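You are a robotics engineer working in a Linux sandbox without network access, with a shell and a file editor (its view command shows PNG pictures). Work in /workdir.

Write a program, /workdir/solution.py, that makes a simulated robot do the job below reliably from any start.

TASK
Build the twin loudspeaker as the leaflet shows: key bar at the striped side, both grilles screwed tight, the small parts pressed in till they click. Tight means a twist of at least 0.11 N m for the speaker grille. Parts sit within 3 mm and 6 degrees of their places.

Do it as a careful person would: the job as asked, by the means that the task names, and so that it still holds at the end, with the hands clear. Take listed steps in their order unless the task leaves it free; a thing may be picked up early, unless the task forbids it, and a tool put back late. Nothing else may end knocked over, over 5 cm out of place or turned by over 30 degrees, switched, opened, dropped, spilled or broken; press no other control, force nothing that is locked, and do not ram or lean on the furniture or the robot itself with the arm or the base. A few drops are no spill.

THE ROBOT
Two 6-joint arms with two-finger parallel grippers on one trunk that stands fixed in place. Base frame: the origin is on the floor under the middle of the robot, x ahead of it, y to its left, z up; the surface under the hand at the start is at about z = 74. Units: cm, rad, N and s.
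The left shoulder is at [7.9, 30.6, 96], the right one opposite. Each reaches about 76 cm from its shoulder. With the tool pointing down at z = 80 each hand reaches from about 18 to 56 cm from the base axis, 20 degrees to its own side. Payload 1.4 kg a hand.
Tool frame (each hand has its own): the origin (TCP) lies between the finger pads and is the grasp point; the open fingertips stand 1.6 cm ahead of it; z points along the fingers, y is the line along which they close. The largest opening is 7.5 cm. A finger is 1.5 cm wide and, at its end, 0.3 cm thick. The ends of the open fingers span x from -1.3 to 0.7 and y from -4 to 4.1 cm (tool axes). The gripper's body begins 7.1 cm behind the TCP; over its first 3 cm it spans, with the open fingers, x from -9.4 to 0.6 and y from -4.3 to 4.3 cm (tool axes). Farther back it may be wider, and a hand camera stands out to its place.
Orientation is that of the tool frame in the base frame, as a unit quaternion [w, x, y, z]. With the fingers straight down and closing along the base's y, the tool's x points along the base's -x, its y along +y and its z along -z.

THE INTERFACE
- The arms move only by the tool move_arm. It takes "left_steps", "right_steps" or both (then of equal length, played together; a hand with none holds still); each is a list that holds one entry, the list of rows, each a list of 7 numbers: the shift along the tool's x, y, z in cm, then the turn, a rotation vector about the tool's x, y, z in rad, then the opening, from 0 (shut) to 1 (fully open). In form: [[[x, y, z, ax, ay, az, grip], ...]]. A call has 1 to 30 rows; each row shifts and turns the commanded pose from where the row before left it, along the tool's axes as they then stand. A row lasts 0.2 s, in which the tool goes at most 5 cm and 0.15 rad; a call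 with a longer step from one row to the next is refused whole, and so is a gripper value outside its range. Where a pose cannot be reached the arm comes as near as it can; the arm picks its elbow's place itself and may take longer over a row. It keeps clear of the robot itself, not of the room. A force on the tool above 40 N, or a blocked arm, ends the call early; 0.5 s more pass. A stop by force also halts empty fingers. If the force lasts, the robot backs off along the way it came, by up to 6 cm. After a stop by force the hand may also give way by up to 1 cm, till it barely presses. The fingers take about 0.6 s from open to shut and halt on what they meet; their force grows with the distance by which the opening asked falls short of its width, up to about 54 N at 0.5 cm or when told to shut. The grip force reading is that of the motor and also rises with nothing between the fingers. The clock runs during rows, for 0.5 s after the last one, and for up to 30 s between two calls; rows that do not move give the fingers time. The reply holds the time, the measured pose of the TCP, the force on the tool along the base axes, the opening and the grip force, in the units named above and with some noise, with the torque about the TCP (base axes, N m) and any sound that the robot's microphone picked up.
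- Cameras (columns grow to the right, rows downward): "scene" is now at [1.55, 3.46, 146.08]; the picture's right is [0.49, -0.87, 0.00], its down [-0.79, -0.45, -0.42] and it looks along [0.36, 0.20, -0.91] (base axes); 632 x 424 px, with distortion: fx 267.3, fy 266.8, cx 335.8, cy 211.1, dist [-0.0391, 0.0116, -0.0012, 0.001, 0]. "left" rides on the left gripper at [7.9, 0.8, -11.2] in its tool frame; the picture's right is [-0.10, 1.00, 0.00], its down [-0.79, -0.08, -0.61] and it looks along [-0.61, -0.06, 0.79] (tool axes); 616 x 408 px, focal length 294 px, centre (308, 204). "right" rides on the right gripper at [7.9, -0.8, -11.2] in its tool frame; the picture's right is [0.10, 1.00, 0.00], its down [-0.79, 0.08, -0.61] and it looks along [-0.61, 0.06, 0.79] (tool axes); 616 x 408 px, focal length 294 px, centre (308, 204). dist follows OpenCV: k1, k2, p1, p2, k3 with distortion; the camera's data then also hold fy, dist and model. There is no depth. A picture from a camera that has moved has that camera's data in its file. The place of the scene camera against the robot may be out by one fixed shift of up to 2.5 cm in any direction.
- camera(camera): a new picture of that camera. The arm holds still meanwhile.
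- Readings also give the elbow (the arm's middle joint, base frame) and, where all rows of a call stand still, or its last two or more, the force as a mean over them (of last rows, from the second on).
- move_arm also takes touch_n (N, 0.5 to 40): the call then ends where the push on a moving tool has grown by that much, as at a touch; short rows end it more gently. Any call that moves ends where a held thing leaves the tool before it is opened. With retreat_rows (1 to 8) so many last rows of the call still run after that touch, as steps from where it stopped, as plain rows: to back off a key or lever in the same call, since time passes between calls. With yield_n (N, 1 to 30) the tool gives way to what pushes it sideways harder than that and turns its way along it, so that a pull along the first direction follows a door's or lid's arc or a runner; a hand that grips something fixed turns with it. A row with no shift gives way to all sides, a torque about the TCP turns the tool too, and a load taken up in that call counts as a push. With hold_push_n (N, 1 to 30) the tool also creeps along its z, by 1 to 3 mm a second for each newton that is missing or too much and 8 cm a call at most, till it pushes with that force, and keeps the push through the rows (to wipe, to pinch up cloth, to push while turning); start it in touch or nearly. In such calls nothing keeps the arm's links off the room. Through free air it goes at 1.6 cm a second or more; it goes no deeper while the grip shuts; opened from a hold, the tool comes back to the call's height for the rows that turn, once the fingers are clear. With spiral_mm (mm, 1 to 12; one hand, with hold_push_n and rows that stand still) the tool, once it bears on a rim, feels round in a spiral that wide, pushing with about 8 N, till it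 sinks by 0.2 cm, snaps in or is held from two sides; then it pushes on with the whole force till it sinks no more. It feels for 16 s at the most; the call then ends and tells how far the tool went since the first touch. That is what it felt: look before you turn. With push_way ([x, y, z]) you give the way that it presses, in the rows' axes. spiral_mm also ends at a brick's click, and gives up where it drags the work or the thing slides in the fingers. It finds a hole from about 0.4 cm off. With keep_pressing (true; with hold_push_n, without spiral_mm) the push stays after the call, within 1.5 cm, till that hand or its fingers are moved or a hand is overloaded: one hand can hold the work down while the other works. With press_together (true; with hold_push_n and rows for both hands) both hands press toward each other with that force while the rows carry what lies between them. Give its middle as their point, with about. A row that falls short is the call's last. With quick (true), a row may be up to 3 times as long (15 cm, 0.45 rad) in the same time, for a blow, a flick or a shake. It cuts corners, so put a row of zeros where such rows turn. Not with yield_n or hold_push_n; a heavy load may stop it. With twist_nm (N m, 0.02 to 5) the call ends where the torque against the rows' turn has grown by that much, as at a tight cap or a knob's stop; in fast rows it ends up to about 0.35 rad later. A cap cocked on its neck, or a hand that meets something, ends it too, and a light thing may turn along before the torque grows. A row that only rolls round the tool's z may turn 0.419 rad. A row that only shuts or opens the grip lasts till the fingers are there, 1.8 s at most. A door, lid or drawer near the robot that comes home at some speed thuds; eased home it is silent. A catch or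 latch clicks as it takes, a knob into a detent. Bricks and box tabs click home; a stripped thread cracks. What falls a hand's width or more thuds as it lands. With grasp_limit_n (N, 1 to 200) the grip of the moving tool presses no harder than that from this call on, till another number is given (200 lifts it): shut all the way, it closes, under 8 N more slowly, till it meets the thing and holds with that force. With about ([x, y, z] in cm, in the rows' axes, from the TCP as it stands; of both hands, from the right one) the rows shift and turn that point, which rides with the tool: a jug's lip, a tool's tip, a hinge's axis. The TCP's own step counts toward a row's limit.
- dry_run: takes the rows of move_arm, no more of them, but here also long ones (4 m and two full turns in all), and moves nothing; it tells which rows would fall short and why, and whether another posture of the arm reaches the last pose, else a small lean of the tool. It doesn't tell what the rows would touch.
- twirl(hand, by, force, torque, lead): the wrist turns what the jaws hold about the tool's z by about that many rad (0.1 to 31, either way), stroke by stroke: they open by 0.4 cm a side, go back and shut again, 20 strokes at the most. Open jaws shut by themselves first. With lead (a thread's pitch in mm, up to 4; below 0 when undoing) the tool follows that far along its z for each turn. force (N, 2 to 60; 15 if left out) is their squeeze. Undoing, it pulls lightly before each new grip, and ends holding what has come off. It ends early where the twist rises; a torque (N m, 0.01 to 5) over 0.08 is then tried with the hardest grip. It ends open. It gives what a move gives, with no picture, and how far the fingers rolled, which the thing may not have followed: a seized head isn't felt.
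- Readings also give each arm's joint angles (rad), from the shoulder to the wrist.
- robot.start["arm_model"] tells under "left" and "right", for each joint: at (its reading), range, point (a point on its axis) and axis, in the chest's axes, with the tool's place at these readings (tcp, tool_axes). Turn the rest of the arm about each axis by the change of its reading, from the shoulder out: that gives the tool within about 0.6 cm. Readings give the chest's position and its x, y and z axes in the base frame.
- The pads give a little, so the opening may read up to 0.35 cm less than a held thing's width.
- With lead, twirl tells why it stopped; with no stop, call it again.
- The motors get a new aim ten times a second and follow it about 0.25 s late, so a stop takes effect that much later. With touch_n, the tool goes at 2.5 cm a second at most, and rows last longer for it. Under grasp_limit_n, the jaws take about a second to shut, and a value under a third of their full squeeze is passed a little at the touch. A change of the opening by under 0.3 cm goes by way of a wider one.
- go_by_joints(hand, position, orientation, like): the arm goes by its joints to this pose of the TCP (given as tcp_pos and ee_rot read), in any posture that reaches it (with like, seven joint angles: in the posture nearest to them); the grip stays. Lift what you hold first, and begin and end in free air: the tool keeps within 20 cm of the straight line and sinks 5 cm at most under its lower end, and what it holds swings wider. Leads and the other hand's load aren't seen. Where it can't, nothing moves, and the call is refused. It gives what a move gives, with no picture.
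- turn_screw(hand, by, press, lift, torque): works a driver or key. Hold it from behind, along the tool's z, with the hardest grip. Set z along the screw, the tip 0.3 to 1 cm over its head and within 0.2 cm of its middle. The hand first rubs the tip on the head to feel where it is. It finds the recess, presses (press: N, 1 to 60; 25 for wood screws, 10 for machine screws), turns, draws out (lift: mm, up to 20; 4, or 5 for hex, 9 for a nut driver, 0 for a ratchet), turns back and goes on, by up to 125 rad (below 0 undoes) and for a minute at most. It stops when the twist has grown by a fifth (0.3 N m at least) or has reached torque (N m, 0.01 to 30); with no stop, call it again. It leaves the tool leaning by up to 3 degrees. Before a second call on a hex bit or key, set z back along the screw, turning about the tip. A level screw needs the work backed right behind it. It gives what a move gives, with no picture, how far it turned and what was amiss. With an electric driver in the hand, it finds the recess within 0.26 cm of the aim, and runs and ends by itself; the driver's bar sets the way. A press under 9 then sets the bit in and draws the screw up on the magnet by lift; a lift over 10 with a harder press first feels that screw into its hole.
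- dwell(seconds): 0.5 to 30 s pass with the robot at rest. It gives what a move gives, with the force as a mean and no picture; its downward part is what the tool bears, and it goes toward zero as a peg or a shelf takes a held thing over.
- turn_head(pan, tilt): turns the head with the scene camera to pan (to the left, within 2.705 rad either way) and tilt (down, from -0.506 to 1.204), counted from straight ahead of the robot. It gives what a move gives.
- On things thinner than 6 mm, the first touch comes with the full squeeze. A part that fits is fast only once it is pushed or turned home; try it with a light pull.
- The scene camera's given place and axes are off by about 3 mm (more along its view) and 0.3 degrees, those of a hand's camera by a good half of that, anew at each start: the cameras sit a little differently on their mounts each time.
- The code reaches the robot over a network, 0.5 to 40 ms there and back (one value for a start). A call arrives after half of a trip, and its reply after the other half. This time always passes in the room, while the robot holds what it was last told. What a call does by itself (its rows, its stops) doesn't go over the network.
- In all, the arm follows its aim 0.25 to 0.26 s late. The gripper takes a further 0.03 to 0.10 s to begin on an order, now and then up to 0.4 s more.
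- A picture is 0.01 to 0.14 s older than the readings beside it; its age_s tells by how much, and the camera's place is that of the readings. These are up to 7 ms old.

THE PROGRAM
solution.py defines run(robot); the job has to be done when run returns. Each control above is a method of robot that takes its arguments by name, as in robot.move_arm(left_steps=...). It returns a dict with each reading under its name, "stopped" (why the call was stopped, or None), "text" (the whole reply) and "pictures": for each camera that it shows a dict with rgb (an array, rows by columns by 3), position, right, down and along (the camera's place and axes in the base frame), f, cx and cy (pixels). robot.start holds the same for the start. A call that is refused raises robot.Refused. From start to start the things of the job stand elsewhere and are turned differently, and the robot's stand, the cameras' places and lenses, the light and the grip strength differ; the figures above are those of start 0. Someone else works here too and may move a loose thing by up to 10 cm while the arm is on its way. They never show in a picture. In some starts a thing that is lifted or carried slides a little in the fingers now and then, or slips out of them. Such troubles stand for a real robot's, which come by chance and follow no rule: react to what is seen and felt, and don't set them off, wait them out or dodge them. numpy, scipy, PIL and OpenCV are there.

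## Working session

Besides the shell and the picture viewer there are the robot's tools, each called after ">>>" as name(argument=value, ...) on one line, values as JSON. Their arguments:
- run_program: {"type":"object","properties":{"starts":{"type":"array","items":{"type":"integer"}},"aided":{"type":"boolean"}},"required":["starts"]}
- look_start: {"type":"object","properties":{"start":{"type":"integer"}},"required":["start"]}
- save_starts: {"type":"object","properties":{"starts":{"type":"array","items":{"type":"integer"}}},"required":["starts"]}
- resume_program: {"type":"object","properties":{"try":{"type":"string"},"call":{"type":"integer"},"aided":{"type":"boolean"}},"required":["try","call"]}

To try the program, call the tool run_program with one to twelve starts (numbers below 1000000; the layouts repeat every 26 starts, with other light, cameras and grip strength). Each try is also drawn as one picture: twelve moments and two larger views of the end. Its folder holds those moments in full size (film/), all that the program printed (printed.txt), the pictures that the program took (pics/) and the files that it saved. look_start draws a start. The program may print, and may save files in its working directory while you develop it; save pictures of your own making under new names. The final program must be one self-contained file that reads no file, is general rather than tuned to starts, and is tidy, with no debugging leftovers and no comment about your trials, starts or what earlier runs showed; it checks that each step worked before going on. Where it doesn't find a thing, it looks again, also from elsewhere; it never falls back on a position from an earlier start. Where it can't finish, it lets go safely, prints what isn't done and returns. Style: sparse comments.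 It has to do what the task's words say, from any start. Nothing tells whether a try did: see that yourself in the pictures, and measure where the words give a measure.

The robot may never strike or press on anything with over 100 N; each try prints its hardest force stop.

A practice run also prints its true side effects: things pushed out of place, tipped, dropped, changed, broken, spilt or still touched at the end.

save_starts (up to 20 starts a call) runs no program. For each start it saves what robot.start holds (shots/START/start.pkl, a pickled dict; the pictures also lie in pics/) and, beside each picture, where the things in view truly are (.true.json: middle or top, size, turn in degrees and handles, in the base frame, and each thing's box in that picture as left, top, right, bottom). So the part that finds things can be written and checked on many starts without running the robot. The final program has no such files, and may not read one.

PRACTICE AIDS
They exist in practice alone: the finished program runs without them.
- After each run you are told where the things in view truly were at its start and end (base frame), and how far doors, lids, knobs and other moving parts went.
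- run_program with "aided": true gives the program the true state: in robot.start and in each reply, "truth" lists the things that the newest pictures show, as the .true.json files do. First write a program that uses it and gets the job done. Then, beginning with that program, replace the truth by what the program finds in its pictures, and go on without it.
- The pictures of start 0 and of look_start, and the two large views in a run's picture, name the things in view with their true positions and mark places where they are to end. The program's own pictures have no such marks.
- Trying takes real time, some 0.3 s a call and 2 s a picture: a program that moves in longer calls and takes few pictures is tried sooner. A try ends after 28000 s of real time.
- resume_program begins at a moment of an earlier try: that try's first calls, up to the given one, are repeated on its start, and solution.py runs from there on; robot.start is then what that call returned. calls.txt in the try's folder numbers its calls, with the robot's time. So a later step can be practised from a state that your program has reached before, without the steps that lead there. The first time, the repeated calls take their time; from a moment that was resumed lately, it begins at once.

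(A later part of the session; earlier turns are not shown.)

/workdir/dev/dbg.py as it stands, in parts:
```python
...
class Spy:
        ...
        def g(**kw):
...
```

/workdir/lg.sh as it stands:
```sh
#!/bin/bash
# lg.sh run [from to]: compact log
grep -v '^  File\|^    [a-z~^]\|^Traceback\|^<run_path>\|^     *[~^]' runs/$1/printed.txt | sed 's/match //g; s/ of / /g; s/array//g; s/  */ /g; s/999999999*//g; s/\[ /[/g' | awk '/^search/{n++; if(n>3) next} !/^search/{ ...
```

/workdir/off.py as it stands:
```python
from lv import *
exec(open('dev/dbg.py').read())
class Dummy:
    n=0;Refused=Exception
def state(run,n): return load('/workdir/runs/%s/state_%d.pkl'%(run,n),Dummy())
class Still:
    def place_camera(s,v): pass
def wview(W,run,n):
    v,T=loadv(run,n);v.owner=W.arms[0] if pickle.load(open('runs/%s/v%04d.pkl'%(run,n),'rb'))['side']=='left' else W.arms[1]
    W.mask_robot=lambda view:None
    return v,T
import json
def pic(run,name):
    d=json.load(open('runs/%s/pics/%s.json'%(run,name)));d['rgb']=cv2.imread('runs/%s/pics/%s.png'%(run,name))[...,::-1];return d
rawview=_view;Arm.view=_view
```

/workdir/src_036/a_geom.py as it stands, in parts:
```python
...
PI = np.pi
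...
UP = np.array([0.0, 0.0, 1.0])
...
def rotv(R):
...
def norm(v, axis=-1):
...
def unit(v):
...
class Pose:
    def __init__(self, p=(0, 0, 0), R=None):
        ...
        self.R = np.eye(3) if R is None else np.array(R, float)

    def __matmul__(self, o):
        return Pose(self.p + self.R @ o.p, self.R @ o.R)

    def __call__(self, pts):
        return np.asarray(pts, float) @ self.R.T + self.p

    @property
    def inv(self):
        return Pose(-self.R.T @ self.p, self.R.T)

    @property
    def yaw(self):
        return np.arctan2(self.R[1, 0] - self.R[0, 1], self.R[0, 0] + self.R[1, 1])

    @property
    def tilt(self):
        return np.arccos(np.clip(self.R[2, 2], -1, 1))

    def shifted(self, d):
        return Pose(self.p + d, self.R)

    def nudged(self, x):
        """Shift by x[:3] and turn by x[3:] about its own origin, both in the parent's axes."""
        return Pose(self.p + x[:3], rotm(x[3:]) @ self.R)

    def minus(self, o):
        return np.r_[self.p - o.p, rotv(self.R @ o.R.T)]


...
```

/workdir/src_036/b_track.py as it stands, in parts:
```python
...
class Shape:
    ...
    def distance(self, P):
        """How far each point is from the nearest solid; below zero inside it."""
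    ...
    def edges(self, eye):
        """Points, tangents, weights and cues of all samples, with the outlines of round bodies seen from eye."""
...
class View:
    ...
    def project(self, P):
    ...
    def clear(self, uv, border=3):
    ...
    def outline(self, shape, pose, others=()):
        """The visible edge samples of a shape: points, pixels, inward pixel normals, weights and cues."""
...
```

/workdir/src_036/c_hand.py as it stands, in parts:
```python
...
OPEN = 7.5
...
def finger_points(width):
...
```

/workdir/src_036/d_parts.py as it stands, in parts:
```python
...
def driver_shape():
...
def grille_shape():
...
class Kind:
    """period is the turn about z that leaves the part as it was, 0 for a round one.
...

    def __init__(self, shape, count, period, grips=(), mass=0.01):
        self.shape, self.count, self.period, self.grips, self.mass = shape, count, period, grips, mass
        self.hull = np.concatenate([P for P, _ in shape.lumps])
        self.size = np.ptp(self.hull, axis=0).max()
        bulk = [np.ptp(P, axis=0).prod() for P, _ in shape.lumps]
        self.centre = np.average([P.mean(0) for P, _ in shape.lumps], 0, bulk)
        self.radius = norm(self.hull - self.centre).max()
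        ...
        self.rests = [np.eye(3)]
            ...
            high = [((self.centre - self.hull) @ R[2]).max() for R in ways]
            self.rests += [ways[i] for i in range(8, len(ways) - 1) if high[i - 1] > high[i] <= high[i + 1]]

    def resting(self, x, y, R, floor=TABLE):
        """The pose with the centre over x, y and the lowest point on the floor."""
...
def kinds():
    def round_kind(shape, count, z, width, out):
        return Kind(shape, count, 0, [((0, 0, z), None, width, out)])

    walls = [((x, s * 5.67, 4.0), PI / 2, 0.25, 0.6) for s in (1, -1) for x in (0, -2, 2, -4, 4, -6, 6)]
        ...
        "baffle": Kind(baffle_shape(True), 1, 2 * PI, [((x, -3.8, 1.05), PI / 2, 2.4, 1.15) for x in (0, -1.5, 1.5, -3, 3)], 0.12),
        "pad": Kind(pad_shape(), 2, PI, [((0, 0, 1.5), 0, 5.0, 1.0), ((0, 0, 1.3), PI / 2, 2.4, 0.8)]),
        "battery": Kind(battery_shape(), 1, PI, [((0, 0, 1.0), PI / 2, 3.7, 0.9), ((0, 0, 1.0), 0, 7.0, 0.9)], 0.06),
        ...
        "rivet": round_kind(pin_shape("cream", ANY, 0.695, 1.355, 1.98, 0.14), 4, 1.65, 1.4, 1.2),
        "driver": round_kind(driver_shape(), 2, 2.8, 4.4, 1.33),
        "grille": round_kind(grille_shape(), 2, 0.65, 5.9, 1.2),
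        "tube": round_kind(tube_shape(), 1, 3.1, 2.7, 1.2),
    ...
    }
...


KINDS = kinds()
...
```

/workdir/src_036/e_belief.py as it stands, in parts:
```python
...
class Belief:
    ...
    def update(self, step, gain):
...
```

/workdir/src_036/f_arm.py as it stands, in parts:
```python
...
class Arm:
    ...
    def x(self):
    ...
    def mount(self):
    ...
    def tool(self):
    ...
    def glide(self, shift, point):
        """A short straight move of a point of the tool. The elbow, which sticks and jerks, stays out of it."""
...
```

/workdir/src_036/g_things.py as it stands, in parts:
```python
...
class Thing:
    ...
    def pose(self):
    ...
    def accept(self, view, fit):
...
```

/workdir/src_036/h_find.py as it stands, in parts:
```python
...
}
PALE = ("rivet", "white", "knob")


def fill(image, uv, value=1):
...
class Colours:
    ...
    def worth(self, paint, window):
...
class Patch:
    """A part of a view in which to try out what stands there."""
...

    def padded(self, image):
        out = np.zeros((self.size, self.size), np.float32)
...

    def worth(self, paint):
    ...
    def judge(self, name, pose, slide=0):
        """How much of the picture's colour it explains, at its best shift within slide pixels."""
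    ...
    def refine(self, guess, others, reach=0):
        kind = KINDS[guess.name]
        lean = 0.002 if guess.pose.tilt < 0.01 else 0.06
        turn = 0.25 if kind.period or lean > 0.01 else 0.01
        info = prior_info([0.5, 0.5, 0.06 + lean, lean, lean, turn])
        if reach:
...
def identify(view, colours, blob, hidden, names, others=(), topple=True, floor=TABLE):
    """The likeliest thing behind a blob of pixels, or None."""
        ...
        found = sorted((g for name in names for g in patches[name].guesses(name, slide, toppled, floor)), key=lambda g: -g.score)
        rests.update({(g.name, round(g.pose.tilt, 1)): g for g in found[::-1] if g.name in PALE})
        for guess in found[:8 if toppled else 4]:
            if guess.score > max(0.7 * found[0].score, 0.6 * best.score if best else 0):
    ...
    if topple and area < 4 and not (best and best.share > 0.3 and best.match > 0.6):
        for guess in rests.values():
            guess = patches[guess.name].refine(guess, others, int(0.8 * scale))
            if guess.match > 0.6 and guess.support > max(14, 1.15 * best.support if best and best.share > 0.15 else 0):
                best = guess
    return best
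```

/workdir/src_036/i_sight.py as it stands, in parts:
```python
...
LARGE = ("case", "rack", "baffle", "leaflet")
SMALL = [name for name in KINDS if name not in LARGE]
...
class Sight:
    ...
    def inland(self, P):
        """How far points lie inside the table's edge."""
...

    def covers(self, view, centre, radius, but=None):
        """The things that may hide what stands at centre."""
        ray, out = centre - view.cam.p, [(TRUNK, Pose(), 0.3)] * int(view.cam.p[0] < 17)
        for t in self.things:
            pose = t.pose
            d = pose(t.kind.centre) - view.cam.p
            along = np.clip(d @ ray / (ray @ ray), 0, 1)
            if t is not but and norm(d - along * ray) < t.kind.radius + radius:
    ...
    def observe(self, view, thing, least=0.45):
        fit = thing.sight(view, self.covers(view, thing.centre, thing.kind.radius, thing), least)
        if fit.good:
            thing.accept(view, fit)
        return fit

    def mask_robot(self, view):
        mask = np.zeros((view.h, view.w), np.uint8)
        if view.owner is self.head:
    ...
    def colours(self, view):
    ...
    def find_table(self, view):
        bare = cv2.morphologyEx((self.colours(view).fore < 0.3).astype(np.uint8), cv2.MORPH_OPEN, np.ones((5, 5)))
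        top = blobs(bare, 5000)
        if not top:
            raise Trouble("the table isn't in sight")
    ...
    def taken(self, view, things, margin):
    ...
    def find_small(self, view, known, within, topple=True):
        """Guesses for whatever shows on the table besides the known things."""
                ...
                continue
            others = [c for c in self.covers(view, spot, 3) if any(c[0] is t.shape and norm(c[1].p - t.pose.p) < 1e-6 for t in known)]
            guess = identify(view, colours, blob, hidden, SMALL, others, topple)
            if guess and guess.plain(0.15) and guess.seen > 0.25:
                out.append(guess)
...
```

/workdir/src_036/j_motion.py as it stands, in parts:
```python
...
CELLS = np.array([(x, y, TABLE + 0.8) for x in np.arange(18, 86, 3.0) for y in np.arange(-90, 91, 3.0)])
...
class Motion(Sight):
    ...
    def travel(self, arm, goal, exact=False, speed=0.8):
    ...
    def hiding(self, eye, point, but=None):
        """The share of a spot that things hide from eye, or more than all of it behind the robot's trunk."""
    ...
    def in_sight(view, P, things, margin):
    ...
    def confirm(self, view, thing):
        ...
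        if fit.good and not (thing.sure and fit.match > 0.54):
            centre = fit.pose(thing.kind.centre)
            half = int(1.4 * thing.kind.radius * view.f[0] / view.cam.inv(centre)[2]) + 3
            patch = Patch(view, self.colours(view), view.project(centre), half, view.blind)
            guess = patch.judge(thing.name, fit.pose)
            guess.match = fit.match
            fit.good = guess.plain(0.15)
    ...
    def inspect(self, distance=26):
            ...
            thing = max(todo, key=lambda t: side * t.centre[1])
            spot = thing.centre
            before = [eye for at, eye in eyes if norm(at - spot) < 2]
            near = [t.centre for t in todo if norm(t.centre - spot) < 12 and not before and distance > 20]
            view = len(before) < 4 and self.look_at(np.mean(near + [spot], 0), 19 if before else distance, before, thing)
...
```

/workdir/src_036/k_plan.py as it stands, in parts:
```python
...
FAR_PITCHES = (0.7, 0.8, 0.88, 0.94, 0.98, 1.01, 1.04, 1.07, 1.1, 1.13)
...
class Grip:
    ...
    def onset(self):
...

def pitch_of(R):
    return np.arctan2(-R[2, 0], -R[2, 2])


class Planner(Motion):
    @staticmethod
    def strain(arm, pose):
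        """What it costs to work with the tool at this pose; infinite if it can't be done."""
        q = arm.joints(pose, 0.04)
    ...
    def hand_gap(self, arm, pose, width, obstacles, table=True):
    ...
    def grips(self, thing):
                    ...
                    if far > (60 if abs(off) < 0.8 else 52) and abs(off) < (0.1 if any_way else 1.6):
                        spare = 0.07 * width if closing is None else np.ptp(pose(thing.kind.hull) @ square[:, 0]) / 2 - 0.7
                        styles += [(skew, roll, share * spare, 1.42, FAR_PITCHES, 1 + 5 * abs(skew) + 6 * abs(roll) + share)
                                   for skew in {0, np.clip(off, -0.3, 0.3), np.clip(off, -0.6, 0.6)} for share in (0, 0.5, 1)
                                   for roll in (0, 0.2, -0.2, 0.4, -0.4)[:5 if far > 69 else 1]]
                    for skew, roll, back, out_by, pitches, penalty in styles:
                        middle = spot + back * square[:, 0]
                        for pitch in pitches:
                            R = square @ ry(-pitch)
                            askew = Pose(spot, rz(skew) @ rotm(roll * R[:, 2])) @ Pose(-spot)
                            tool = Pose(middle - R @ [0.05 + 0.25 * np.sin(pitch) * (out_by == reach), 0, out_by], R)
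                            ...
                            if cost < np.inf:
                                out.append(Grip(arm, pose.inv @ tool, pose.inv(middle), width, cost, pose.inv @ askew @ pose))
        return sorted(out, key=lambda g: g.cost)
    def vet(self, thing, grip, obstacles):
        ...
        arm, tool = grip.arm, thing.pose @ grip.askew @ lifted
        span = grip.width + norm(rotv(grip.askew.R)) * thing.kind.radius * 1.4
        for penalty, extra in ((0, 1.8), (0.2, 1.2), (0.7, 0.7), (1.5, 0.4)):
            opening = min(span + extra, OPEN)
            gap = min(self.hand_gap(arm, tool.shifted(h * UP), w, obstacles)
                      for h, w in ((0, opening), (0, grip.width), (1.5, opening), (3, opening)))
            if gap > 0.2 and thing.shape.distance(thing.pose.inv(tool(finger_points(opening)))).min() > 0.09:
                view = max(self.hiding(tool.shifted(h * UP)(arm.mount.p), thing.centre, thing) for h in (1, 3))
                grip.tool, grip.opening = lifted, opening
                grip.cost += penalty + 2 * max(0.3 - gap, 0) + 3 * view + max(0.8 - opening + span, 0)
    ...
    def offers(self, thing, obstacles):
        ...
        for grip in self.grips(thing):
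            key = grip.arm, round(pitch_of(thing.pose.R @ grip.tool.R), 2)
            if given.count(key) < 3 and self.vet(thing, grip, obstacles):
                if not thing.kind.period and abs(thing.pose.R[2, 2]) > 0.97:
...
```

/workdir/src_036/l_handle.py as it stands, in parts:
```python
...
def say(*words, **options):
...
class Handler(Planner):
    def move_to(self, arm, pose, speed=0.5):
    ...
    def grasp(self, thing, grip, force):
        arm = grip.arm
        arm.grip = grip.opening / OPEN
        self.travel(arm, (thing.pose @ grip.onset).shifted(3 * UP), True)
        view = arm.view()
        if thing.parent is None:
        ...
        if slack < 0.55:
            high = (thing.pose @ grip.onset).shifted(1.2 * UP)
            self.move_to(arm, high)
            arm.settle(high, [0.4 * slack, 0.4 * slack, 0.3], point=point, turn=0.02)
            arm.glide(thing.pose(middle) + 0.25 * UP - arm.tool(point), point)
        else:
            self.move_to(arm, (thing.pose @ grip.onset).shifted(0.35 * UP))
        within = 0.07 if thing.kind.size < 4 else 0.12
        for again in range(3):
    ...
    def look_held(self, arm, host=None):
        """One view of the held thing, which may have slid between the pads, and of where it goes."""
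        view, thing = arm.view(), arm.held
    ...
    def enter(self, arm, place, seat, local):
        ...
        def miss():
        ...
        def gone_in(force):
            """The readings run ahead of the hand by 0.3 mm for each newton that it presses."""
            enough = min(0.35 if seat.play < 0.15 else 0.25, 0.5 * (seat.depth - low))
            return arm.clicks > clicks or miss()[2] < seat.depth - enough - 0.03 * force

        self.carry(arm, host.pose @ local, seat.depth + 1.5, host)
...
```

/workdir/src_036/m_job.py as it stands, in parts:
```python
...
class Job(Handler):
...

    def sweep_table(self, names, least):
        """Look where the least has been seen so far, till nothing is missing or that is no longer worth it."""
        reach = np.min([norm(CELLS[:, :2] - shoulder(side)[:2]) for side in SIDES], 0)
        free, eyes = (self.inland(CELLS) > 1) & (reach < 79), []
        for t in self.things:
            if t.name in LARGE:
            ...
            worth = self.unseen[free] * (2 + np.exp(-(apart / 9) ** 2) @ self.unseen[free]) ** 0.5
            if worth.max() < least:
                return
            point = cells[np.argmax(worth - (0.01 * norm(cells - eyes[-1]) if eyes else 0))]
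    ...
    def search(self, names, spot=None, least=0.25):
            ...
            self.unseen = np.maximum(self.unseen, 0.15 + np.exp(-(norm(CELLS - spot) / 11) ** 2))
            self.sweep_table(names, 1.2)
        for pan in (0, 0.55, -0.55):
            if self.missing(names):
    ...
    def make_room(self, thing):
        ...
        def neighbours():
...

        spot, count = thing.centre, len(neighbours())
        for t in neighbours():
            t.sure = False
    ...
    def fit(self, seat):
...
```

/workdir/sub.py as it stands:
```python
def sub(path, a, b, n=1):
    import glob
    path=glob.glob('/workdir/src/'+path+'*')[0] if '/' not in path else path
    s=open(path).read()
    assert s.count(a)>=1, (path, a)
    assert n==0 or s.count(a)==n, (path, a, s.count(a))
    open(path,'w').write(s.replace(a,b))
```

```bash
cd /workdir && cat > e2.py <<'E'
from sub import sub
# 1
sub('m_','''        spot, count = thing.centre, len(neighbours())
''','''        spot = thing.centre
        count = len(neighbours())
''')
# 2
sub('l_','''        if fit.good:
            thing.accept(view, fit)
        say("   held", fit, "%.0f" % fit.surprise, thing.local.p, np.degrees(rotv(thing.pose.R)), self.robot.n)
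        return fit.good
''','''        if fit.good:
            thing.accept(view, fit)
        shown, whole = (view.outline(thing.shape, thing.pose, behind)[3].sum() for behind in (others, ()))
        say("   held", fit, "%.0f" % fit.surprise, thing.local.p, np.degrees(rotv(thing.pose.R)), "" if fit.good else "shown %.0f/%.0f" % (shown, whole), self.robot.n)
        return fit.good or shown < 0.65 * whole
''')
sub('l_','''        """One view of the held thing, which may have slid between the pads, and of where it goes."""''',
'''        """Look at the held thing, which may have slid between the pads, and at where it goes. Tells whether all is well."""''')
# 3
sub('l_','''            enough = min(0.35 if seat.play < 0.15 else 0.25, 0.5 * (seat.depth - low))
            return arm.clicks > clicks or miss()[2] < seat.depth - enough - 0.03 * force
''','''            return arm.clicks > clicks or miss()[2] < seat.depth - min(0.35, 0.5 * (seat.depth - low)) - 0.03 * force
''')
# 4, 8
sub('d_','''        "driver": round_kind(driver_shape(), 2, 2.8, 4.4, 1.33),
''','''        "driver": Kind(driver_shape(), 2, 0, [((0, 0, 2.6), None, 4.4, 1.2), ((0, 0, 2.8), None, 4.4, 1.33), ((0, 0, 0.5), None, 2.56, 1.1)]),
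''')
sub('k_','''                        spare = 0.07 * width if closing is None else np.ptp(pose(thing.kind.hull) @ square[:, 0]) / 2 - 0.7
                        styles += [(skew, roll, share * spare, 1.42, FAR_PITCHES, 1 + 5 * abs(skew) + 6 * abs(roll) + share)
                                   for skew in {0, np.clip(off, -0.3, 0.3), np.clip(off, -0.6, 0.6)} for share in (0, 0.5, 1)
                                   for roll in (0, 0.2, -0.2, 0.4, -0.4)[:5 if far > 69 else 1]]
                    for skew, roll, back, out_by, pitches, penalty in styles:
                        middle = spot + back * square[:, 0]
''','''                        spare = 0.07 * width if closing is None else np.ptp(pose(thing.kind.hull) @ square[:, 0]) / 2 - 0.7
                        styles += [(skew, roll, share * spare, 1.42, FAR_PITCHES, 1 + 5 * abs(skew) + 6 * abs(roll) + share)
                                   for skew in {0, np.clip(off, -0.3, 0.3), np.clip(off, -0.6, 0.6)}
                                   for share in ((0, 1, 2, 3, 4) if any_way else (0, 0.5, 1))
                                   for roll in (0, 0.2, -0.2, 0.4, -0.4)[:5 if far > 69 else 1]]
                    for skew, roll, back, out_by, pitches, penalty in styles:
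                        middle = spot + back * square[:, 0]
                        chord = np.sqrt(width ** 2 - 4 * max(back - 0.16, 0) ** 2) if any_way else width
''')
sub('k_','''pose.inv(middle), width, cost, pose.inv @ askew @ pose))''','''pose.inv(middle), chord, cost, pose.inv @ askew @ pose))''')
# 7
sub('k_','''def pitch_of(R):
    return np.arctan2(-R[2, 0], -R[2, 2])
''','''def pitch_of(R):
    return np.arctan2(-R[2, 0], -R[2, 2])


def way_out(R):
    """The steepest way along which open fingers slide off what lies between them."""
    return unit(UP - R[2, 1] * R[:, 1])
''')
sub('k_','''            gap = min(self.hand_gap(arm, tool.shifted(h * UP), w, obstacles)
                      for h, w in ((0, opening), (0, grip.width), (1.5, opening), (3, opening)))
            if gap > 0.2 and thing.shape.distance(thing.pose.inv(tool(finger_points(opening)))).min() > 0.09:
                view = max(self.hiding(tool.shifted(h * UP)(arm.mount.p), thing.centre, thing) for h in (1, 3))
''','''            gap = min(self.hand_gap(arm, tool.shifted(h * up), w, obstacles)
                      for h, w in ((0, opening), (0, grip.width), (1.5, opening), (3, opening)))
            swept = np.concatenate([tool.shifted(h * up)(finger_points(opening)) for h in (0, 0.6, 1.3, 2)])
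            if gap > 0.2 and thing.shape.distance(thing.pose.inv(swept)).min() > 0.09:
                view = max(self.hiding(tool.shifted(h * up)(arm.mount.p), thing.centre, thing) for h in (1, 3))
''')
sub('k_','''        span = grip.width + norm(rotv(grip.askew.R)) * thing.kind.radius * 1.4
''','''        span, up = grip.width + norm(rotv(grip.askew.R)) * thing.kind.radius * 1.4, way_out(tool.R)
''')
sub('l_','''        arm = grip.arm
        arm.grip = grip.opening / OPEN
        self.travel(arm, (thing.pose @ grip.onset).shifted(3 * UP), True)
''','''        arm, up = grip.arm, way_out(thing.pose.R @ grip.onset.R)
        arm.grip = grip.opening / OPEN
        self.travel(arm, (thing.pose @ grip.onset).shifted(3 * up), True)
''')
sub('l_','''            high = (thing.pose @ grip.onset).shifted(1.2 * UP)
''','''            high = (thing.pose @ grip.onset).shifted(1.2 * up)
''')
sub('l_','''            arm.glide(thing.pose(middle) + 0.25 * UP - arm.tool(point), point)
        else:
            self.move_to(arm, (thing.pose @ grip.onset).shifted(0.35 * UP))
''','''            arm.glide(thing.pose(middle) + 0.25 * up - arm.tool(point), point)
        else:
            self.move_to(arm, (thing.pose @ grip.onset).shifted(0.35 * up))
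''')
# 5
sub('m_','''    def sweep_table(self, names, least):''','''    def sweep_table(self, names, least, region=True):''')
sub('m_','''        free, eyes = (self.inland(CELLS) > 1) & (reach < 79), []
''','''        free, eyes = (self.inland(CELLS) > 1) & (reach < 79) & region, []
''')
sub('m_','''            if worth.max() < least:
''','''            if worth.max(initial=0) < least:
''')
sub('m_','''            self.sweep_table(names, 1.2)
''','''            self.sweep_table(names, 1.0, norm(CELLS - spot) < 16)
''')
E
python e2.py && python q12.py; grep -n "grips\[0\]" src/*.py; W=220 ./lg.sh 036_start35 | grep -n -A22 "fit radio\|shift radio" | head -70
```

```text
[driver at 77.2, -8.8]
right 5.0 pitch 65 low -0.79 [ 10.42   0.18 -12.39] [] self 0.62 tcp [75.68 -9.24 77.45]
right 5.0 pitch 65 low -0.99 [ 10.42   0.18 -12.39] [] self 0.60 tcp [75.68 -9.24 77.25]
right 5.4 pitch 64 low -0.79 [ 10.18  -2.21 -12.39] [] self 0.65 tcp [75.98 -9.16 77.45]
right 5.4 pitch 64 low -0.63 [ 10.42   0.18 -12.39] [] self 0.65 tcp [75.97 -9.14 77.45]
right 5.9 pitch 65 low -0.79 [ 10.42   0.18 -12.39] [] self 0.59 tcp [75.38 -9.33 77.45]
right 5.9 pitch 65 low -0.99 [ 10.42   0.18 -12.39] [] self 0.56 tcp [75.38 -9.33 77.25]
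right 6.0 pitch 63 low -0.28 [ 10.42   0.18 -12.39] [] self 0.59 tcp [75.4  -9.32 77.49]
right 6.0 pitch 63 low -0.48 [ 10.42   0.18 -12.39] [] self 0.56 tcp [75.4  -9.32 77.29]
right 6.1 pitch 65 low -2.88 [ 10.42   0.18 -12.39] [] self -0.27 tcp [75.63 -9.25 75.36]
right 6.2 pitch 64 low -0.79 [ 10.18  -2.21 -12.39] [] self 0.62 tcp [75.67 -9.22 77.45]
right 6.2 pitch 64 low -0.63 [ 10.42   0.18 -12.39] [] self 0.62 tcp [75.68 -9.25 77.45]
right 6.2 pitch 64 low -0.99 [ 10.18  -2.21 -12.39] [] self 0.62 tcp [75.67 -9.22 77.25]
right 6.2 pitch 64 low -0.83 [ 10.42   0.18 -12.39] [] self 0.62 tcp [75.68 -9.25 77.25]
right 6.5 pitch 63 low -0.63 [ 10.18  -2.21 -12.39] [] self 0.60 tcp [75.98 -9.17 77.44]
right 6.5 pitch 63 low -0.11 [ 10.42   0.18 -12.39] [] self 0.60 tcp [75.97 -9.13 77.44]
right 6.5 pitch 63 low -0.83 [ 10.18  -2.21 -12.39] [] self 0.62 tcp [75.98 -9.17 77.24]
right 6.5 pitch 63 low -0.31 [ 10.42   0.18 -12.39] [] self 0.62 tcp [75.97 -9.13 77.24]
right 6.7 pitch 65 low -0.79 [ 10.42   0.18 -12.39] [] self 0.55 tcp [75.09 -9.41 77.45]
right 6.7 pitch 65 low -0.99 [ 10.42   0.18 -12.39] [] self 0.52 tcp [75.09 -9.41 77.25]
right 6.8 pitch 63 low -0.28 [ 10.42   0.18 -12.39] [] self 0.55 tcp [75.11 -9.41 77.49]
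right 6.8 pitch 63 low -0.48 [ 10.42   0.18 -12.39] [] self 0.52 tcp [75.11 -9.41 77.29]
right 7.0 pitch 61 low 0.23 [ 10.42   0.18 -12.39] [] self 0.54 tcp [75.13 -9.4  77.52]
right 7.0 pitch 61 low 0.03 [ 10.42   0.18 -12.39] [] self 0.52 tcp [75.13 -9.4  77.32]
right 7.0 pitch 65 low -2.88 [ 10.42   0.18 -12.39] [] self -0.25 tcp [75.46 -9.3  75.36]
right 7.0 pitch 64 low -0.78 [ 10.18  -2.21 -12.39] [] self 0.59 tcp [75.37 -9.29 77.45]
right 7.0 pitch 64 low -0.63 [ 10.42   0.18 -12.39] [] self 0.59 tcp [75.4  -9.37 77.45]
right 7.0 pitch 64 low -0.98 [ 10.18  -2.21 -12.39] [] self 0.59 tcp [75.37 -9.29 77.25]
right 7.0 pitch 64 low -0.83 [ 10.42   0.18 -12.39] [] self 0.59 tcp [75.4  -9.37 77.25]
right 7.1 pitch 63 low -0.28 [ 10.18  -2.21 -12.39] [] self 0.59 tcp [75.39 -9.28 77.49]
right 7.2 pitch 63 low -0.12 [ 10.42   0.18 -12.39] [] self 0.59 tcp [75.42 -9.36 77.49]
right 7.2 pitch 63 low -0.48 [ 10.18  -2.21 -12.39] [] self 0.59 tcp [75.39 -9.28 77.29]
right 7.2 pitch 63 low -0.32 [ 10.42   0.18 -12.39] [] self 0.59 tcp [75.42 -9.36 77.29]
right 7.3 pitch 64 low -2.88 [ 10.18  -2.21 -12.39] [] self -0.29 tcp [75.63 -9.27 75.36]
right 7.3 pitch 64 low -2.72 [ 10.42   0.18 -12.39] [] self -0.29 tcp [75.62 -9.24 75.36]
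right 7.3 pitch 63 low -0.62 [ 10.18  -2.21 -12.39] [] self 0.57 tcp [75.67 -9.21 77.45]
right 7.3 pitch 63 low -0.10 [ 10.42   0.18 -12.39] [] self 0.57 tcp [75.69 -9.27 77.45]
right 7.3 pitch 63 low -0.82 [ 10.18  -2.21 -12.39] [] self 0.64 tcp [75.67 -9.21 77.25]
right 7.3 pitch 63 low -0.30 [ 10.42   0.18 -12.39] [] self 0.64 tcp [75.69 -9.27 77.25]
right 7.5 pitch 63 low -2.73 [ 10.18  -2.21 -12.39] [] self -0.31 tcp [75.81 -9.26 75.35]
right 7.5 pitch 63 low -2.21 [ 10.42   0.18 -12.39] [] self -0.31 tcp [75.78 -9.14 75.35]
right 7.6 pitch 65 low -0.79 [ 10.42   0.18 -12.39] [] self 0.50 tcp [74.79 -9.5  77.45]
right 7.6 pitch 65 low -0.99 [ 10.42   0.18 -12.39] [] self 0.47 tcp [74.79 -9.5  77.25]
right 7.7 pitch 63 low -0.28 [ 10.42   0.18 -12.39] [] self 0.50 tcp [74.81 -9.5  77.49]
right 7.7 pitch 63 low -0.48 [ 10.42   0.18 -12.39] [] self 0.46 tcp [74.81 -9.5  77.29]
right 7.8 pitch 61 low 0.23 [ 10.42   0.18 -12.39] [] self 0.49 tcp [74.83 -9.49 77.52]
right 7.8 pitch 61 low 0.03 [ 10.42   0.18 -12.39] [] self 0.46 tcp [74.83 -9.49 77.32]
right 7.9 pitch 65 low -2.88 [ 10.42   0.18 -12.39] [] self -0.25 tcp [75.29 -9.36 75.36]
right 7.9 pitch 64 low -0.78 [ 10.18  -2.21 -12.39] [] self 0.55 tcp [75.07 -9.35 77.45]
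right 7.9 pitch 64 low -0.63 [ 10.42   0.18 -12.39] [] self 0.55 tcp [75.11 -9.48 77.45]
right 7.9 pitch 64 low -0.98 [ 10.18  -2.21 -12.39] [] self 0.55 tcp [75.07 -9.35 77.25]
right 7.9 pitch 64 low -0.83 [ 10.42   0.18 -12.39] [] self 0.55 tcp [75.11 -9.48 77.25]
right 8.0 pitch 63 low -0.27 [ 10.18  -2.21 -12.39] [] self 0.54 tcp [75.09 -9.34 77.49]
right 8.0 pitch 63 low -0.12 [ 10.42   0.18 -12.39] [] self 0.54 tcp [75.13 -9.48 77.49]
right 8.0 pitch 63 low -0.47 [ 10.18  -2.21 -12.39] [] self 0.54 tcp [75.09 -9.34 77.29]
right 8.0 pitch 63 low -0.32 [ 10.42   0.18 -12.39] [] self 0.54 tcp [75.13 -9.48 77.29]
right 8.0 pitch 63 low -2.37 [ 10.42   0.18 -12.39] [] self -0.27 tcp [75.31 -9.35 75.39]
right 8.1 pitch 61 low 0.24 [ 10.18  -2.21 -12.39] [] self 0.54 tcp [75.11 -9.33 77.53]
right 8.1 pitch 61 low 0.39 [ 10.42   0.18 -12.39] [] self 0.54 tcp [75.15 -9.48 77.53]
right 8.1 pitch 61 low 0.04 [ 10.18  -2.21 -12.39] [] self 0.54 tcp [75.11 -9.33 77.33]
right 8.2 pitch 61 low 0.19 [ 10.42   0.18 -12.39] [] self 0.54 tcp [75.15 -9.48 77.33]
right 8.2 pitch 63 low -0.09 [ 10.42   0.18 -12.39] [] self 0.54 tcp [75.41 -9.4  77.46]
right 8.2 pitch 63 low -0.61 [ 10.18  -2.21 -12.39] [] self 0.54 tcp [75.37 -9.24 77.46]
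right 8.2 pitch 63 low -0.29 [ 10.42   0.18 -12.39] [] self 0.61 tcp [75.41 -9.4  77.26]
right 8.2 pitch 63 low -0.81 [ 10.18  -2.21 -12.39] [] self 0.61 tcp [75.37 -9.24 77.26]
right 8.2 pitch 64 low -2.88 [ 10.18  -2.21 -12.39] [] self -0.29 tcp [75.46 -9.31 75.36]
right 8.2 pitch 64 low -2.72 [ 10.42   0.18 -12.39] [] self -0.29 tcp [75.46 -9.3  75.36]
right 8.2 pitch 61 low -0.10 [ 10.18  -2.21 -12.39] [] self 0.53 tcp [75.38 -9.23 77.5 ]
right 8.2 pitch 61 low 0.41 [ 10.42   0.18 -12.39] [] self 0.53 tcp [75.44 -9.4  77.5 ]
right 8.3 pitch 61 low -0.30 [ 10.18  -2.21 -12.39] [] self 0.61 tcp [75.38 -9.23 77.3 ]
right 8.3 pitch 61 low 0.21 [ 10.42   0.18 -12.39] [] self 0.61 tcp [75.44 -9.4  77.3 ]
right 8.4 pitch 63 low -2.72 [ 10.18  -2.21 -12.39] [] self -0.31 tcp [75.64 -9.29 75.35]
right 8.4 pitch 63 low -2.20 [ 10.42   0.18 -12.39] [] self -0.31 tcp [75.62 -9.22 75.35]
right 8.8 pitch 64 low -0.78 [ 10.18  -2.21 -12.39] [] self 0.49 tcp [74.77 -9.41 77.46]
right 8.8 pitch 64 low -0.62 [ 10.42   0.18 -12.39] [] self 0.49 tcp [74.82 -9.59 77.46]
right 8.8 pitch 64 low -0.98 [ 10.18  -2.21 -12.39] [] self 0.49 tcp [74.77 -9.41 77.26]
right 8.8 pitch 64 low -0.82 [ 10.42   0.18 -12.39] [] self 0.49 tcp [74.82 -9.59 77.26]
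right 8.9 pitch 63 low -0.27 [ 10.18  -2.21 -12.39] [] self 0.49 tcp [74.79 -9.4  77.49]
right 8.9 pitch 63 low -0.12 [ 10.42   0.18 -12.39] [] self 0.49 tcp [74.84 -9.59 77.49]
right 8.9 pitch 63 low -0.47 [ 10.18  -2.21 -12.39] [] self 0.49 tcp [74.79 -9.4  77.29]
right 8.9 pitch 63 low -0.32 [ 10.42   0.18 -12.39] [] self 0.49 tcp [74.84 -9.59 77.29]
right 9.0 pitch 61 low 0.24 [ 10.18  -2.21 -12.39] [] self 0.48 tcp [74.81 -9.39 77.53]
right 9.0 pitch 61 low 0.39 [ 10.42   0.18 -12.39] [] self 0.48 tcp [74.87 -9.59 77.53]
right 9.0 pitch 61 low 0.04 [ 10.18  -2.21 -12.39] [] self 0.48 tcp [74.81 -9.39 77.33]
right 9.0 pitch 61 low 0.19 [ 10.42   0.18 -12.39] [] self 0.48 tcp [74.87 -9.59 77.33]
right 9.0 pitch 63 low -0.08 [ 10.42   0.18 -12.39] [] self 0.50 tcp [75.14 -9.54 77.47]
right 9.0 pitch 63 low -0.60 [ 10.18  -2.21 -12.39] [] self 0.50 tcp [75.06 -9.28 77.47]
right 9.0 pitch 63 low -0.28 [ 10.42   0.18 -12.39] [] self 0.56 tcp [75.14 -9.54 77.27]
right 9.1 pitch 63 low -0.80 [ 10.18  -2.21 -12.39] [] self 0.56 tcp [75.06 -9.28 77.27]
right 9.1 pitch 64 low -2.88 [ 10.18  -2.21 -12.39] [] self -0.28 tcp [75.28 -9.34 75.36]
right 9.1 pitch 64 low -2.72 [ 10.42   0.18 -12.39] [] self -0.28 tcp [75.29 -9.37 75.36]
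right 9.1 pitch 61 low -0.09 [ 10.18  -2.21 -12.39] [] self 0.49 tcp [75.08 -9.27 77.51]
right 9.1 pitch 61 low 0.42 [ 10.42   0.18 -12.39] [] self 0.49 tcp [75.16 -9.54 77.51]
right 9.1 pitch 61 low -0.29 [ 10.18  -2.21 -12.39] [] self 0.56 tcp [75.08 -9.27 77.31]
right 9.1 pitch 61 low 0.22 [ 10.42   0.18 -12.39] [] self 0.56 tcp [75.16 -9.54 77.31]
right 9.2 pitch 63 low -2.37 [ 10.18  -2.21 -12.39] [] self -0.27 tcp [75.3  -9.33 75.39]
right 9.2 pitch 63 low -2.22 [ 10.42   0.18 -12.39] [] self -0.27 tcp [75.31 -9.37 75.39]
right 9.2 pitch 59 low 0.42 [ 10.18  -2.21 -12.39] [] self 0.49 tcp [75.1  -9.25 77.55]
right 9.2 pitch 59 low 0.92 [ 10.42   0.18 -12.39] [] self 0.49 tcp [75.19 -9.55 77.55]
right 9.2 pitch 59 low 0.22 [ 10.18  -2.21 -12.39] [] self 0.55 tcp [75.1  -9.25 77.35]
right 9.2 pitch 59 low 0.72 [ 10.42   0.18 -12.39] [] self 0.55 tcp [75.19 -9.55 77.35]
right 9.3 pitch 63 low -2.72 [ 10.18  -2.21 -12.39] [] self -0.32 tcp [75.46 -9.31 75.36]
right 9.3 pitch 63 low -2.20 [ 10.42   0.18 -12.39] [] self -0.32 tcp [75.46 -9.3  75.36]
right 9.4 pitch 61 low -2.21 [ 10.18  -2.21 -12.39] [] self -0.34 tcp [75.48 -9.29 75.39]
right 9.4 pitch 61 low -1.70 [ 10.42   0.18 -12.39] [] self -0.34 tcp [75.48 -9.3  75.39]
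right 9.9 pitch 63 low -0.07 [ 10.42   0.18 -12.39] [] self 0.45 tcp [74.86 -9.68 77.48]
right 9.9 pitch 63 low -0.59 [ 10.18  -2.21 -12.39] [] self 0.45 tcp [74.75 -9.32 77.48]
right 9.9 pitch 63 low -0.27 [ 10.42   0.18 -12.39] [] self 0.50 tcp [74.86 -9.68 77.28]
right 10.0 pitch 63 low -0.79 [ 10.18  -2.21 -12.39] [] self 0.50 tcp [74.75 -9.32 77.28]
right 10.0 pitch 61 low -0.08 [ 10.18  -2.21 -12.39] [] self 0.44 tcp [74.77 -9.3  77.52]
right 10.0 pitch 61 low 0.43 [ 10.42   0.18 -12.39] [] self 0.44 tcp [74.89 -9.68 77.52]
right 10.0 pitch 61 low -0.28 [ 10.18  -2.21 -12.39] [] self 0.49 tcp [74.77 -9.3  77.32]
right 10.0 pitch 61 low 0.23 [ 10.42   0.18 -12.39] [] self 0.49 tcp [74.89 -9.68 77.32]
right 10.1 pitch 59 low 0.43 [ 10.18  -2.21 -12.39] [] self 0.44 tcp [74.79 -9.28 77.56]
right 10.1 pitch 59 low 0.93 [ 10.42   0.18 -12.39] [] self 0.44 tcp [74.91 -9.69 77.56]
right 10.1 pitch 59 low 0.23 [ 10.18  -2.21 -12.39] [] self 0.48 tcp [74.79 -9.28 77.36]
right 10.1 pitch 59 low 0.73 [ 10.42   0.18 -12.39] [] self 0.48 tcp [74.91 -9.69 77.36]
right 10.2 pitch 63 low -2.19 [ 10.42   0.18 -12.39] [] self -0.34 tcp [75.3  -9.38 75.36]
right 10.2 pitch 63 low -2.71 [ 10.18  -2.21 -12.39] [] self -0.34 tcp [75.28 -9.33 75.36]
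right 10.2 pitch 57 low 0.94 [ 10.18  -2.21 -12.39] [] self 0.44 tcp [74.81 -9.26 77.6 ]
right 10.2 pitch 57 low 1.38 [0.6  2.8  1.58] [] self 0.44 tcp [74.94 -9.69 77.6 ]
right 10.2 pitch 57 low 0.74 [ 10.18  -2.21 -12.39] [] self 0.48 tcp [74.81 -9.26 77.4 ]
right 10.3 pitch 57 low 1.18 [0.6  2.8  1.58] [] self 0.48 tcp [74.94 -9.69 77.4 ]
right 10.3 pitch 61 low -2.21 [ 10.18  -2.21 -12.39] [] self -0.34 tcp [75.3  -9.31 75.4 ]
right 10.3 pitch 61 low -1.69 [ 10.42   0.18 -12.39] [] self -0.34 tcp [75.32 -9.38 75.4 ]
src/l_handle.py:404:        point, _, width, reach = thing.kind.grips[0]
60:fit radio at 46.6, -11.2 left pitch 18 cost 2.8 short 0.0
61- grip miss [-0.5 -0.03 -0.09] width 1.4 2.24 22.7 253
62-Looking for the radio again.
63- 254
64-search ['radio'] [75. -36. 74.8] 5.08
65-search ['radio'] [57. 15. 74.8] 4.63
66-search ['radio'] [45. -12. 74.8] 4.33
67-   (+25 searches)
68:shift radio at 46.5, -11.5 right pitch 33 [32.3 -8.51 74.39] tilt 40
69- grip miss [-0.25 -0.67 -0.44] width 1.73 1.6 20.0 408
70- held 0.84 98 3 [-0.84 -0.01 1.71] [14.78 -51.98 -140.64] 412
71- set down [-1.32 -0.13 -1.3 ] [-0.09 0.39 0.08]
72:fit radio at 31.9, -8.0 left pitch 26 cost 1.7 short 0.0
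73- grip miss [0.58 -0.08 -0.58] width 1.58 1.6 22.9 431
74- hosts [0.78 561, 0.36 198] [4, 3] held 0.72 112 1 [-0.14 -0.01 2.5 ] [-0.56 1.36 -164.78] 435
75- hosts [0.75 482, 0.30 192] [2, 0] held 0.74 113 0 [-0.13 -0.01 2.5 ] [0.1 0.37 -165.04] 440
76- aligned [-0.34 0.44 6.56] [0.28 -0.07 0.05] 440
77- lowered [-0.23 0.43 3.05] [0.28 -0.06 0.05] to -1.5 441
78- urged 4 [-0.16 -0.13 2.42] 442
79- urged 7 [-0.33 -0.43 -0.01] 443
80- hosts [0.74 439, 0.27 197] [2, 1] held 0.77 113 0 [-0.13 -0.01 2.5 ] [-0.12 0.57 -164.94] 445
81- blocked [-0.13 0.49 1.33] [0.39 0.09 0.17] 445
82- hosts [0.75 481, 0.26 191] [3, 5] held 0.75 114 0 [-0.12 -0.01 2.5 ] [0.25 0.71 -164.99] 448
83- aligned [0.47 0.32 7.4 ] [0.52 -0.15 0.11] 448
84- lowered [-0.42 1.15 1.28] [0.69 0.12 0.08] to -1.5 449
85- bore 6 [-0.37 0.06 0.37] [-2.4 1.9 6.4] 450
86- #451 move_arm heard: snap
87- bore 12 [-0.25 -0.51 -2.64] [-1.6 1.9 11.4] 451
88- pressed 2 [-0.34 -0.13 -0.63] [0.7 -1.1 3.6] 460
89- pressed 7 [-0.72 -0.24 -0.89] [-0.9 -0.8 6.3] 461
90- pressed 13 [-1.29 -0.02 -2.06] [-1.9 0.1 13.4] 462
91- hosts [0.69 451, 0.36 225] [1, 3] seated? [0.77 139, 0.76 139] [0, 6] [([0.8, 2.5, 2.5, 0.5, -0.3, 0.1]), ([0.8, 1.9, 1.8, -0.1, 0.1, -0.1])] 465
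92-== state radio after call 465 real 1022 s, cpu 256
93-fit baffle at 42.8, 32.6 left pitch 10 cost 1.3 short 0.0
94- grip miss [-1.15 0.77 0.8 ] width 2.36 2.4 47.1 473
```

```bash
cd /workdir && cat > e3.py <<'E'
from sub import sub
sub('k_','''            key = grip.arm, round(pitch_of(thing.pose.R @ grip.tool.R), 2)
''','''            key = grip.arm, round(pitch_of(thing.pose.R @ grip.tool.R), 2), round(grip.point[2], 1)
''')
sub('d_','''    def __init__(self, shape, count, period, grips=(), mass=0.01):
''','''    def __init__(self, shape, count, period, grips=(), mass=0.01, flips=True):
''')
sub('d_','''            self.rests += [ways[i] for i in range(8, len(ways) - 1) if high[i - 1] > high[i] <= high[i + 1]]
''','''            self.rests += [ways[i] for i in range(8, len(ways) - 1)
                           if high[i - 1] > high[i] <= high[i + 1] and (flips or ways[i][2, 2] > -0.9)]
''')
sub('d_','''    def round_kind(shape, count, z, width, out):
        return Kind(shape, count, 0, [((0, 0, z), None, width, out)])
''','''    def round_kind(shape, count, z, width, out, flips=True):
        return Kind(shape, count, 0, [((0, 0, z), None, width, out)], flips=flips)
''')
sub('d_','''((0, 0, 1.3), PI / 2, 2.4, 0.8)]),''','''((0, 0, 1.3), PI / 2, 2.4, 0.8)], flips=False),''')
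sub('d_','''round_kind(grille_shape(), 2, 0.65, 5.9, 1.2),''','''round_kind(grille_shape(), 2, 0.65, 5.9, 1.2, False),''')
sub('h_','''    @property
    def support(self):
        return self.match * self.fit.count

    def plain(self, share):
        """Whether its colours show, or, as a pale part may melt into the table, its edges."""
        return self.share > share or self.name in PALE and self.match > 0.6 and self.share > -0.25
''','''    @property
    def support(self):
        return self.match * self.fit.count

    @property
    def evidence(self):
        return (self.match - EA) * self.fit.count + self.score / EB

    @property
    def centre(self):
        return self.pose(KINDS[self.name].centre)

    def like(self, other):
        return self.name == other.name and self.pose.R[:, 2] @ other.pose.R[:, 2] > 0.9

    def plain(self, share):
        """Whether its colours show, or, as a pale or shiny part may melt into the table, its edges."""
        return self.share > share or self.match > 0.6 and self.share > (-0.25 if self.name in PALE else 0.1)
''')
sub('h_','''PALE = ("rivet", "white", "knob")
''','''PALE = ("rivet", "white", "knob")
EA, EB = 0.3, 25
''')
sub('h_','''    def padded(self, image):''','''    @classmethod
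    def around(cls, view, hidden, name, pose):
        centre = pose(KINDS[name].centre)
        half = int(1.4 * KINDS[name].radius * view.f[0] / view.cam.inv(centre)[2]) + 8
        return cls(view, view.colours, view.project(centre), half, hidden)

    def padded(self, image):''')
sub('h_','''        lean = 0.002 if guess.pose.tilt < 0.01 else 0.06
        turn = 0.25 if kind.period or lean > 0.01 else 0.01
''','''        lean = 0.002 if abs(guess.pose.R[2, 2]) > 0.9999 else 0.06
        turn = 0.25 if kind.period or lean > 0.01 else 0.01
''')
sub('h_','''        rests.update({(g.name, round(g.pose.tilt, 1)): g for g in found[::-1] if g.name in PALE})
''','''        rests.update({(g.name, round(g.pose.tilt, 1)): g for g in found[::-1]})
''')
sub('h_','''        for guess in rests.values():
            guess = patches[guess.name].refine(guess, others, int(0.8 * scale))
            if guess.match > 0.6 and guess.support > max(14, 1.15 * best.support if best and best.share > 0.15 else 0):
                best = guess
    return best
''','''        for key in [key for key in rests if key[0] in PALE]:
            guess = rests[key] = patches[key[0]].refine(rests[key], others, int(0.8 * scale))
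            if guess.match > 0.6 and guess.support > max(14, 1.15 * best.support if best and best.share > 0.15 else 0):
                best = guess
    if best:
        best.rivals = [g for g in rests.values() if not g.like(best) and (g.score > 0.5 * best.score or g.match > 0.5)]
    return best


def weigh(looks, guesses):
    """The guess that fits several views best: how it does in each, and by how much it beats the others."""
    trials = []
    for guess in guesses:
        trial = []
        for view, hidden, others in looks:
            trial.append(Patch.around(view, hidden, guess.name, guess.pose).refine(guess, others, 4))
        trials.append((sum(g.evidence for g in trial), trial))
    total, best = max(trials, key=lambda t: t[0])
    weigh.trials = trials
    return best, total - max([0] + [t for t, trial in trials if not trial[-1].like(best[-1])])
''')
sub('i_','''            others = [c for c in self.covers(view, spot, 3) if any(c[0] is t.shape and norm(c[1].p - t.pose.p) < 1e-6 for t in known)]
            guess = identify(view, colours, blob, hidden, SMALL, others, topple)
''','''            guess = identify(view, colours, blob, hidden, SMALL, self.covers(view, spot, 3, among=known), topple)
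''')
sub('i_','''    def covers(self, view, centre, radius, but=None):''','''    def covers(self, view, centre, radius, but=None, among=None):''')
sub('i_','''        for t in self.things:
            pose = t.pose
            d = pose(t.kind.centre) - view.cam.p
''','''        for t in self.things if among is None else among:
            pose = t.pose
            d = pose(t.kind.centre) - view.cam.p
''')
sub('j_','''            centre = fit.pose(thing.kind.centre)
            half = int(1.4 * thing.kind.radius * view.f[0] / view.cam.inv(centre)[2]) + 3
            patch = Patch(view, self.colours(view), view.project(centre), half, view.blind)
            guess = patch.judge(thing.name, fit.pose)
''','''            self.colours(view)
            guess = Patch.around(view, view.blind, thing.name, fit.pose).judge(thing.name, fit.pose)
''')
E
python e3.py && cat > idw.py <<'E'
# cross-view test of hypotheses on recorded inspection views
from off import *
import os,re
def views(run,lo,hi): return [n for n in sorted(int(f[1:5]) for f in os.listdir('runs/'+run) if re.match(r'v\d+.pkl',f)) if lo<=n<=hi]
def collect(run,st,P,lo=0,hi=None,most=6):
    W=state(run,st);P=np.array(P);out=[]
    known=[t for t in W.things if t.name in LARGE or norm(t.centre-P)>2.5]
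    for n in views(run,lo,hi or st):
        v,T=wview(W,run,n)
        if norm(v.cam.p-P)>36 or v.cam.inv(P)[2]<5 or not v.clear(v.project(P),15) or not W.in_sight(v,P[None],W.things,10)[0]: continue
        G=[g for g in W.find_small(v,known,40) if norm(g.centre-P)<2.5]
        hidden=v.blind|W.taken(v,known,2)
        out.append((n,(v,hidden,W.covers(v,P,3,among=known)),G))
        if len(out)>=most: break
    return out
def show(g): return '%s/%d m%.2f c%.0f s%.0f sh%.2f'%(g.name,np.degrees(g.pose.tilt),g.match,g.fit.count,g.score,g.share)
def test(*a,**k):
    C=collect(*a,**k);print('==',a)
    for n,l,G in C: print(n,'d%.0f el%.0f'%(norm(l[0].cam.p-a[2]),np.degrees(np.arcsin(unit(l[0].cam.p-a[2])[2]))),[show(g)+' r%d'%len(g.rivals) for g in G])
    for i in range(len(C)-1):
        gs=[r for c in C[i:i+2] for g in c[2] for r in [g]+g.rivals]
        if not gs: continue
        t=time.time();best,m=weigh([c[1] for c in C[i:i+2]],gs)
        T=sorted(weigh.trials,key=lambda t:-t[0]);sec=[x for x in T if not x[1][-1].like(best[-1])][:1]
        print('  ',C[i][0],C[i+1][0],'margin %.0f of %.0f'%(m,T[0][0]),[show(g) for g in best],'vs',[show(g) for s in sec for g in s[1]],'%.1fs'%(time.time()-t))
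if __name__=='__main__':
    W=state('036_start30',161);print(W.things)
E
python idw.py; grep -n "state insp\|^{" runs/03[2-6]*/printed.txt | cut -c1-200; ls runs/036_start30 | grep -v "^[vo][0-9]\|state"
```

```text
[leaflet at 83.2, 23.3, case at 54.6, 13.9, rack at 53.9, -10.1, baffle at 45.6, 40.3, pad at 54.5, 67.8, amplifier at 35.5, 60.4, battery at 71.5, 51.8, pad at 65.2, 35.3, red at 38.4, 13.2, rivet at 43.1, 18.1, rivet at 44.8, 13.0, driver at 28.2, 10.1, rivet at 61.4, -0.9, radio at 73.6, -4.7, grille at 50.6, -25.6, white at 41.4, -5.2, tube at 59.9, -30.4, rivet at 54.4, -36.3, grille at 40.7, -24.0, knob at 34.0, -13.7, driver at 27.9, -9.4, yellow at 44.9, -12.9]
runs/032_start28/printed.txt:3:{'pad': 6, 'battery': 2, 'knob': 2, 'white': 3}
runs/032_start28/printed.txt:4:== state inspected after call 221 real 1132 s, cpu 612
runs/032_start32/printed.txt:3:{}
runs/032_start32/printed.txt:4:== state inspected after call 65 real 138 s, cpu 25
runs/032_start41/printed.txt:3:{}
runs/032_start41/printed.txt:4:== state inspected after call 62 real 141 s, cpu 30
runs/032_start42/printed.txt:20:{}
runs/032_start42/printed.txt:21:== state inspected after call 158 real 330 s, cpu 52
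runs/033_start42/printed.txt:15:{}
runs/033_start42/printed.txt:16:== state inspected after call 123 real 271 s, cpu 64
runs/033_start54/printed.txt:3:{}
runs/033_start54/printed.txt:4:== state inspected after call 74 real 210 s, cpu 77
runs/033_start58/printed.txt:3:{}
runs/033_start58/printed.txt:4:== state inspected after call 66 real 177 s, cpu 56
runs/033_start67/printed.txt:3:{}
runs/033_start67/printed.txt:4:== state inspected after call 61 real 140 s, cpu 34
runs/036_start27/printed.txt:3:{} [(knob at 66.9, -37.6, 91)]
runs/036_start27/printed.txt:4:== state inspected after call 108 real 250 s, cpu 51
runs/036_start30/printed.txt:16:{'tweeter': -1} []
runs/036_start30/printed.txt:17:== state inspected after call 161 real 460 s, cpu 158
runs/036_start35/printed.txt:3:{} [(grille at 36.8, -17.2, 171), (radio at 46.6, -11.2, 39)]
runs/036_start35/printed.txt:4:== state inspected after call 71 real 191 s, cpu 55
runs/036_start39/printed.txt:3:{} []
runs/036_start39/printed.txt:4:== state inspected after call 89 real 268 s, cpu 84
aims.pkl
calls.txt
film
film.png
pics
printed.txt
solution.py
```

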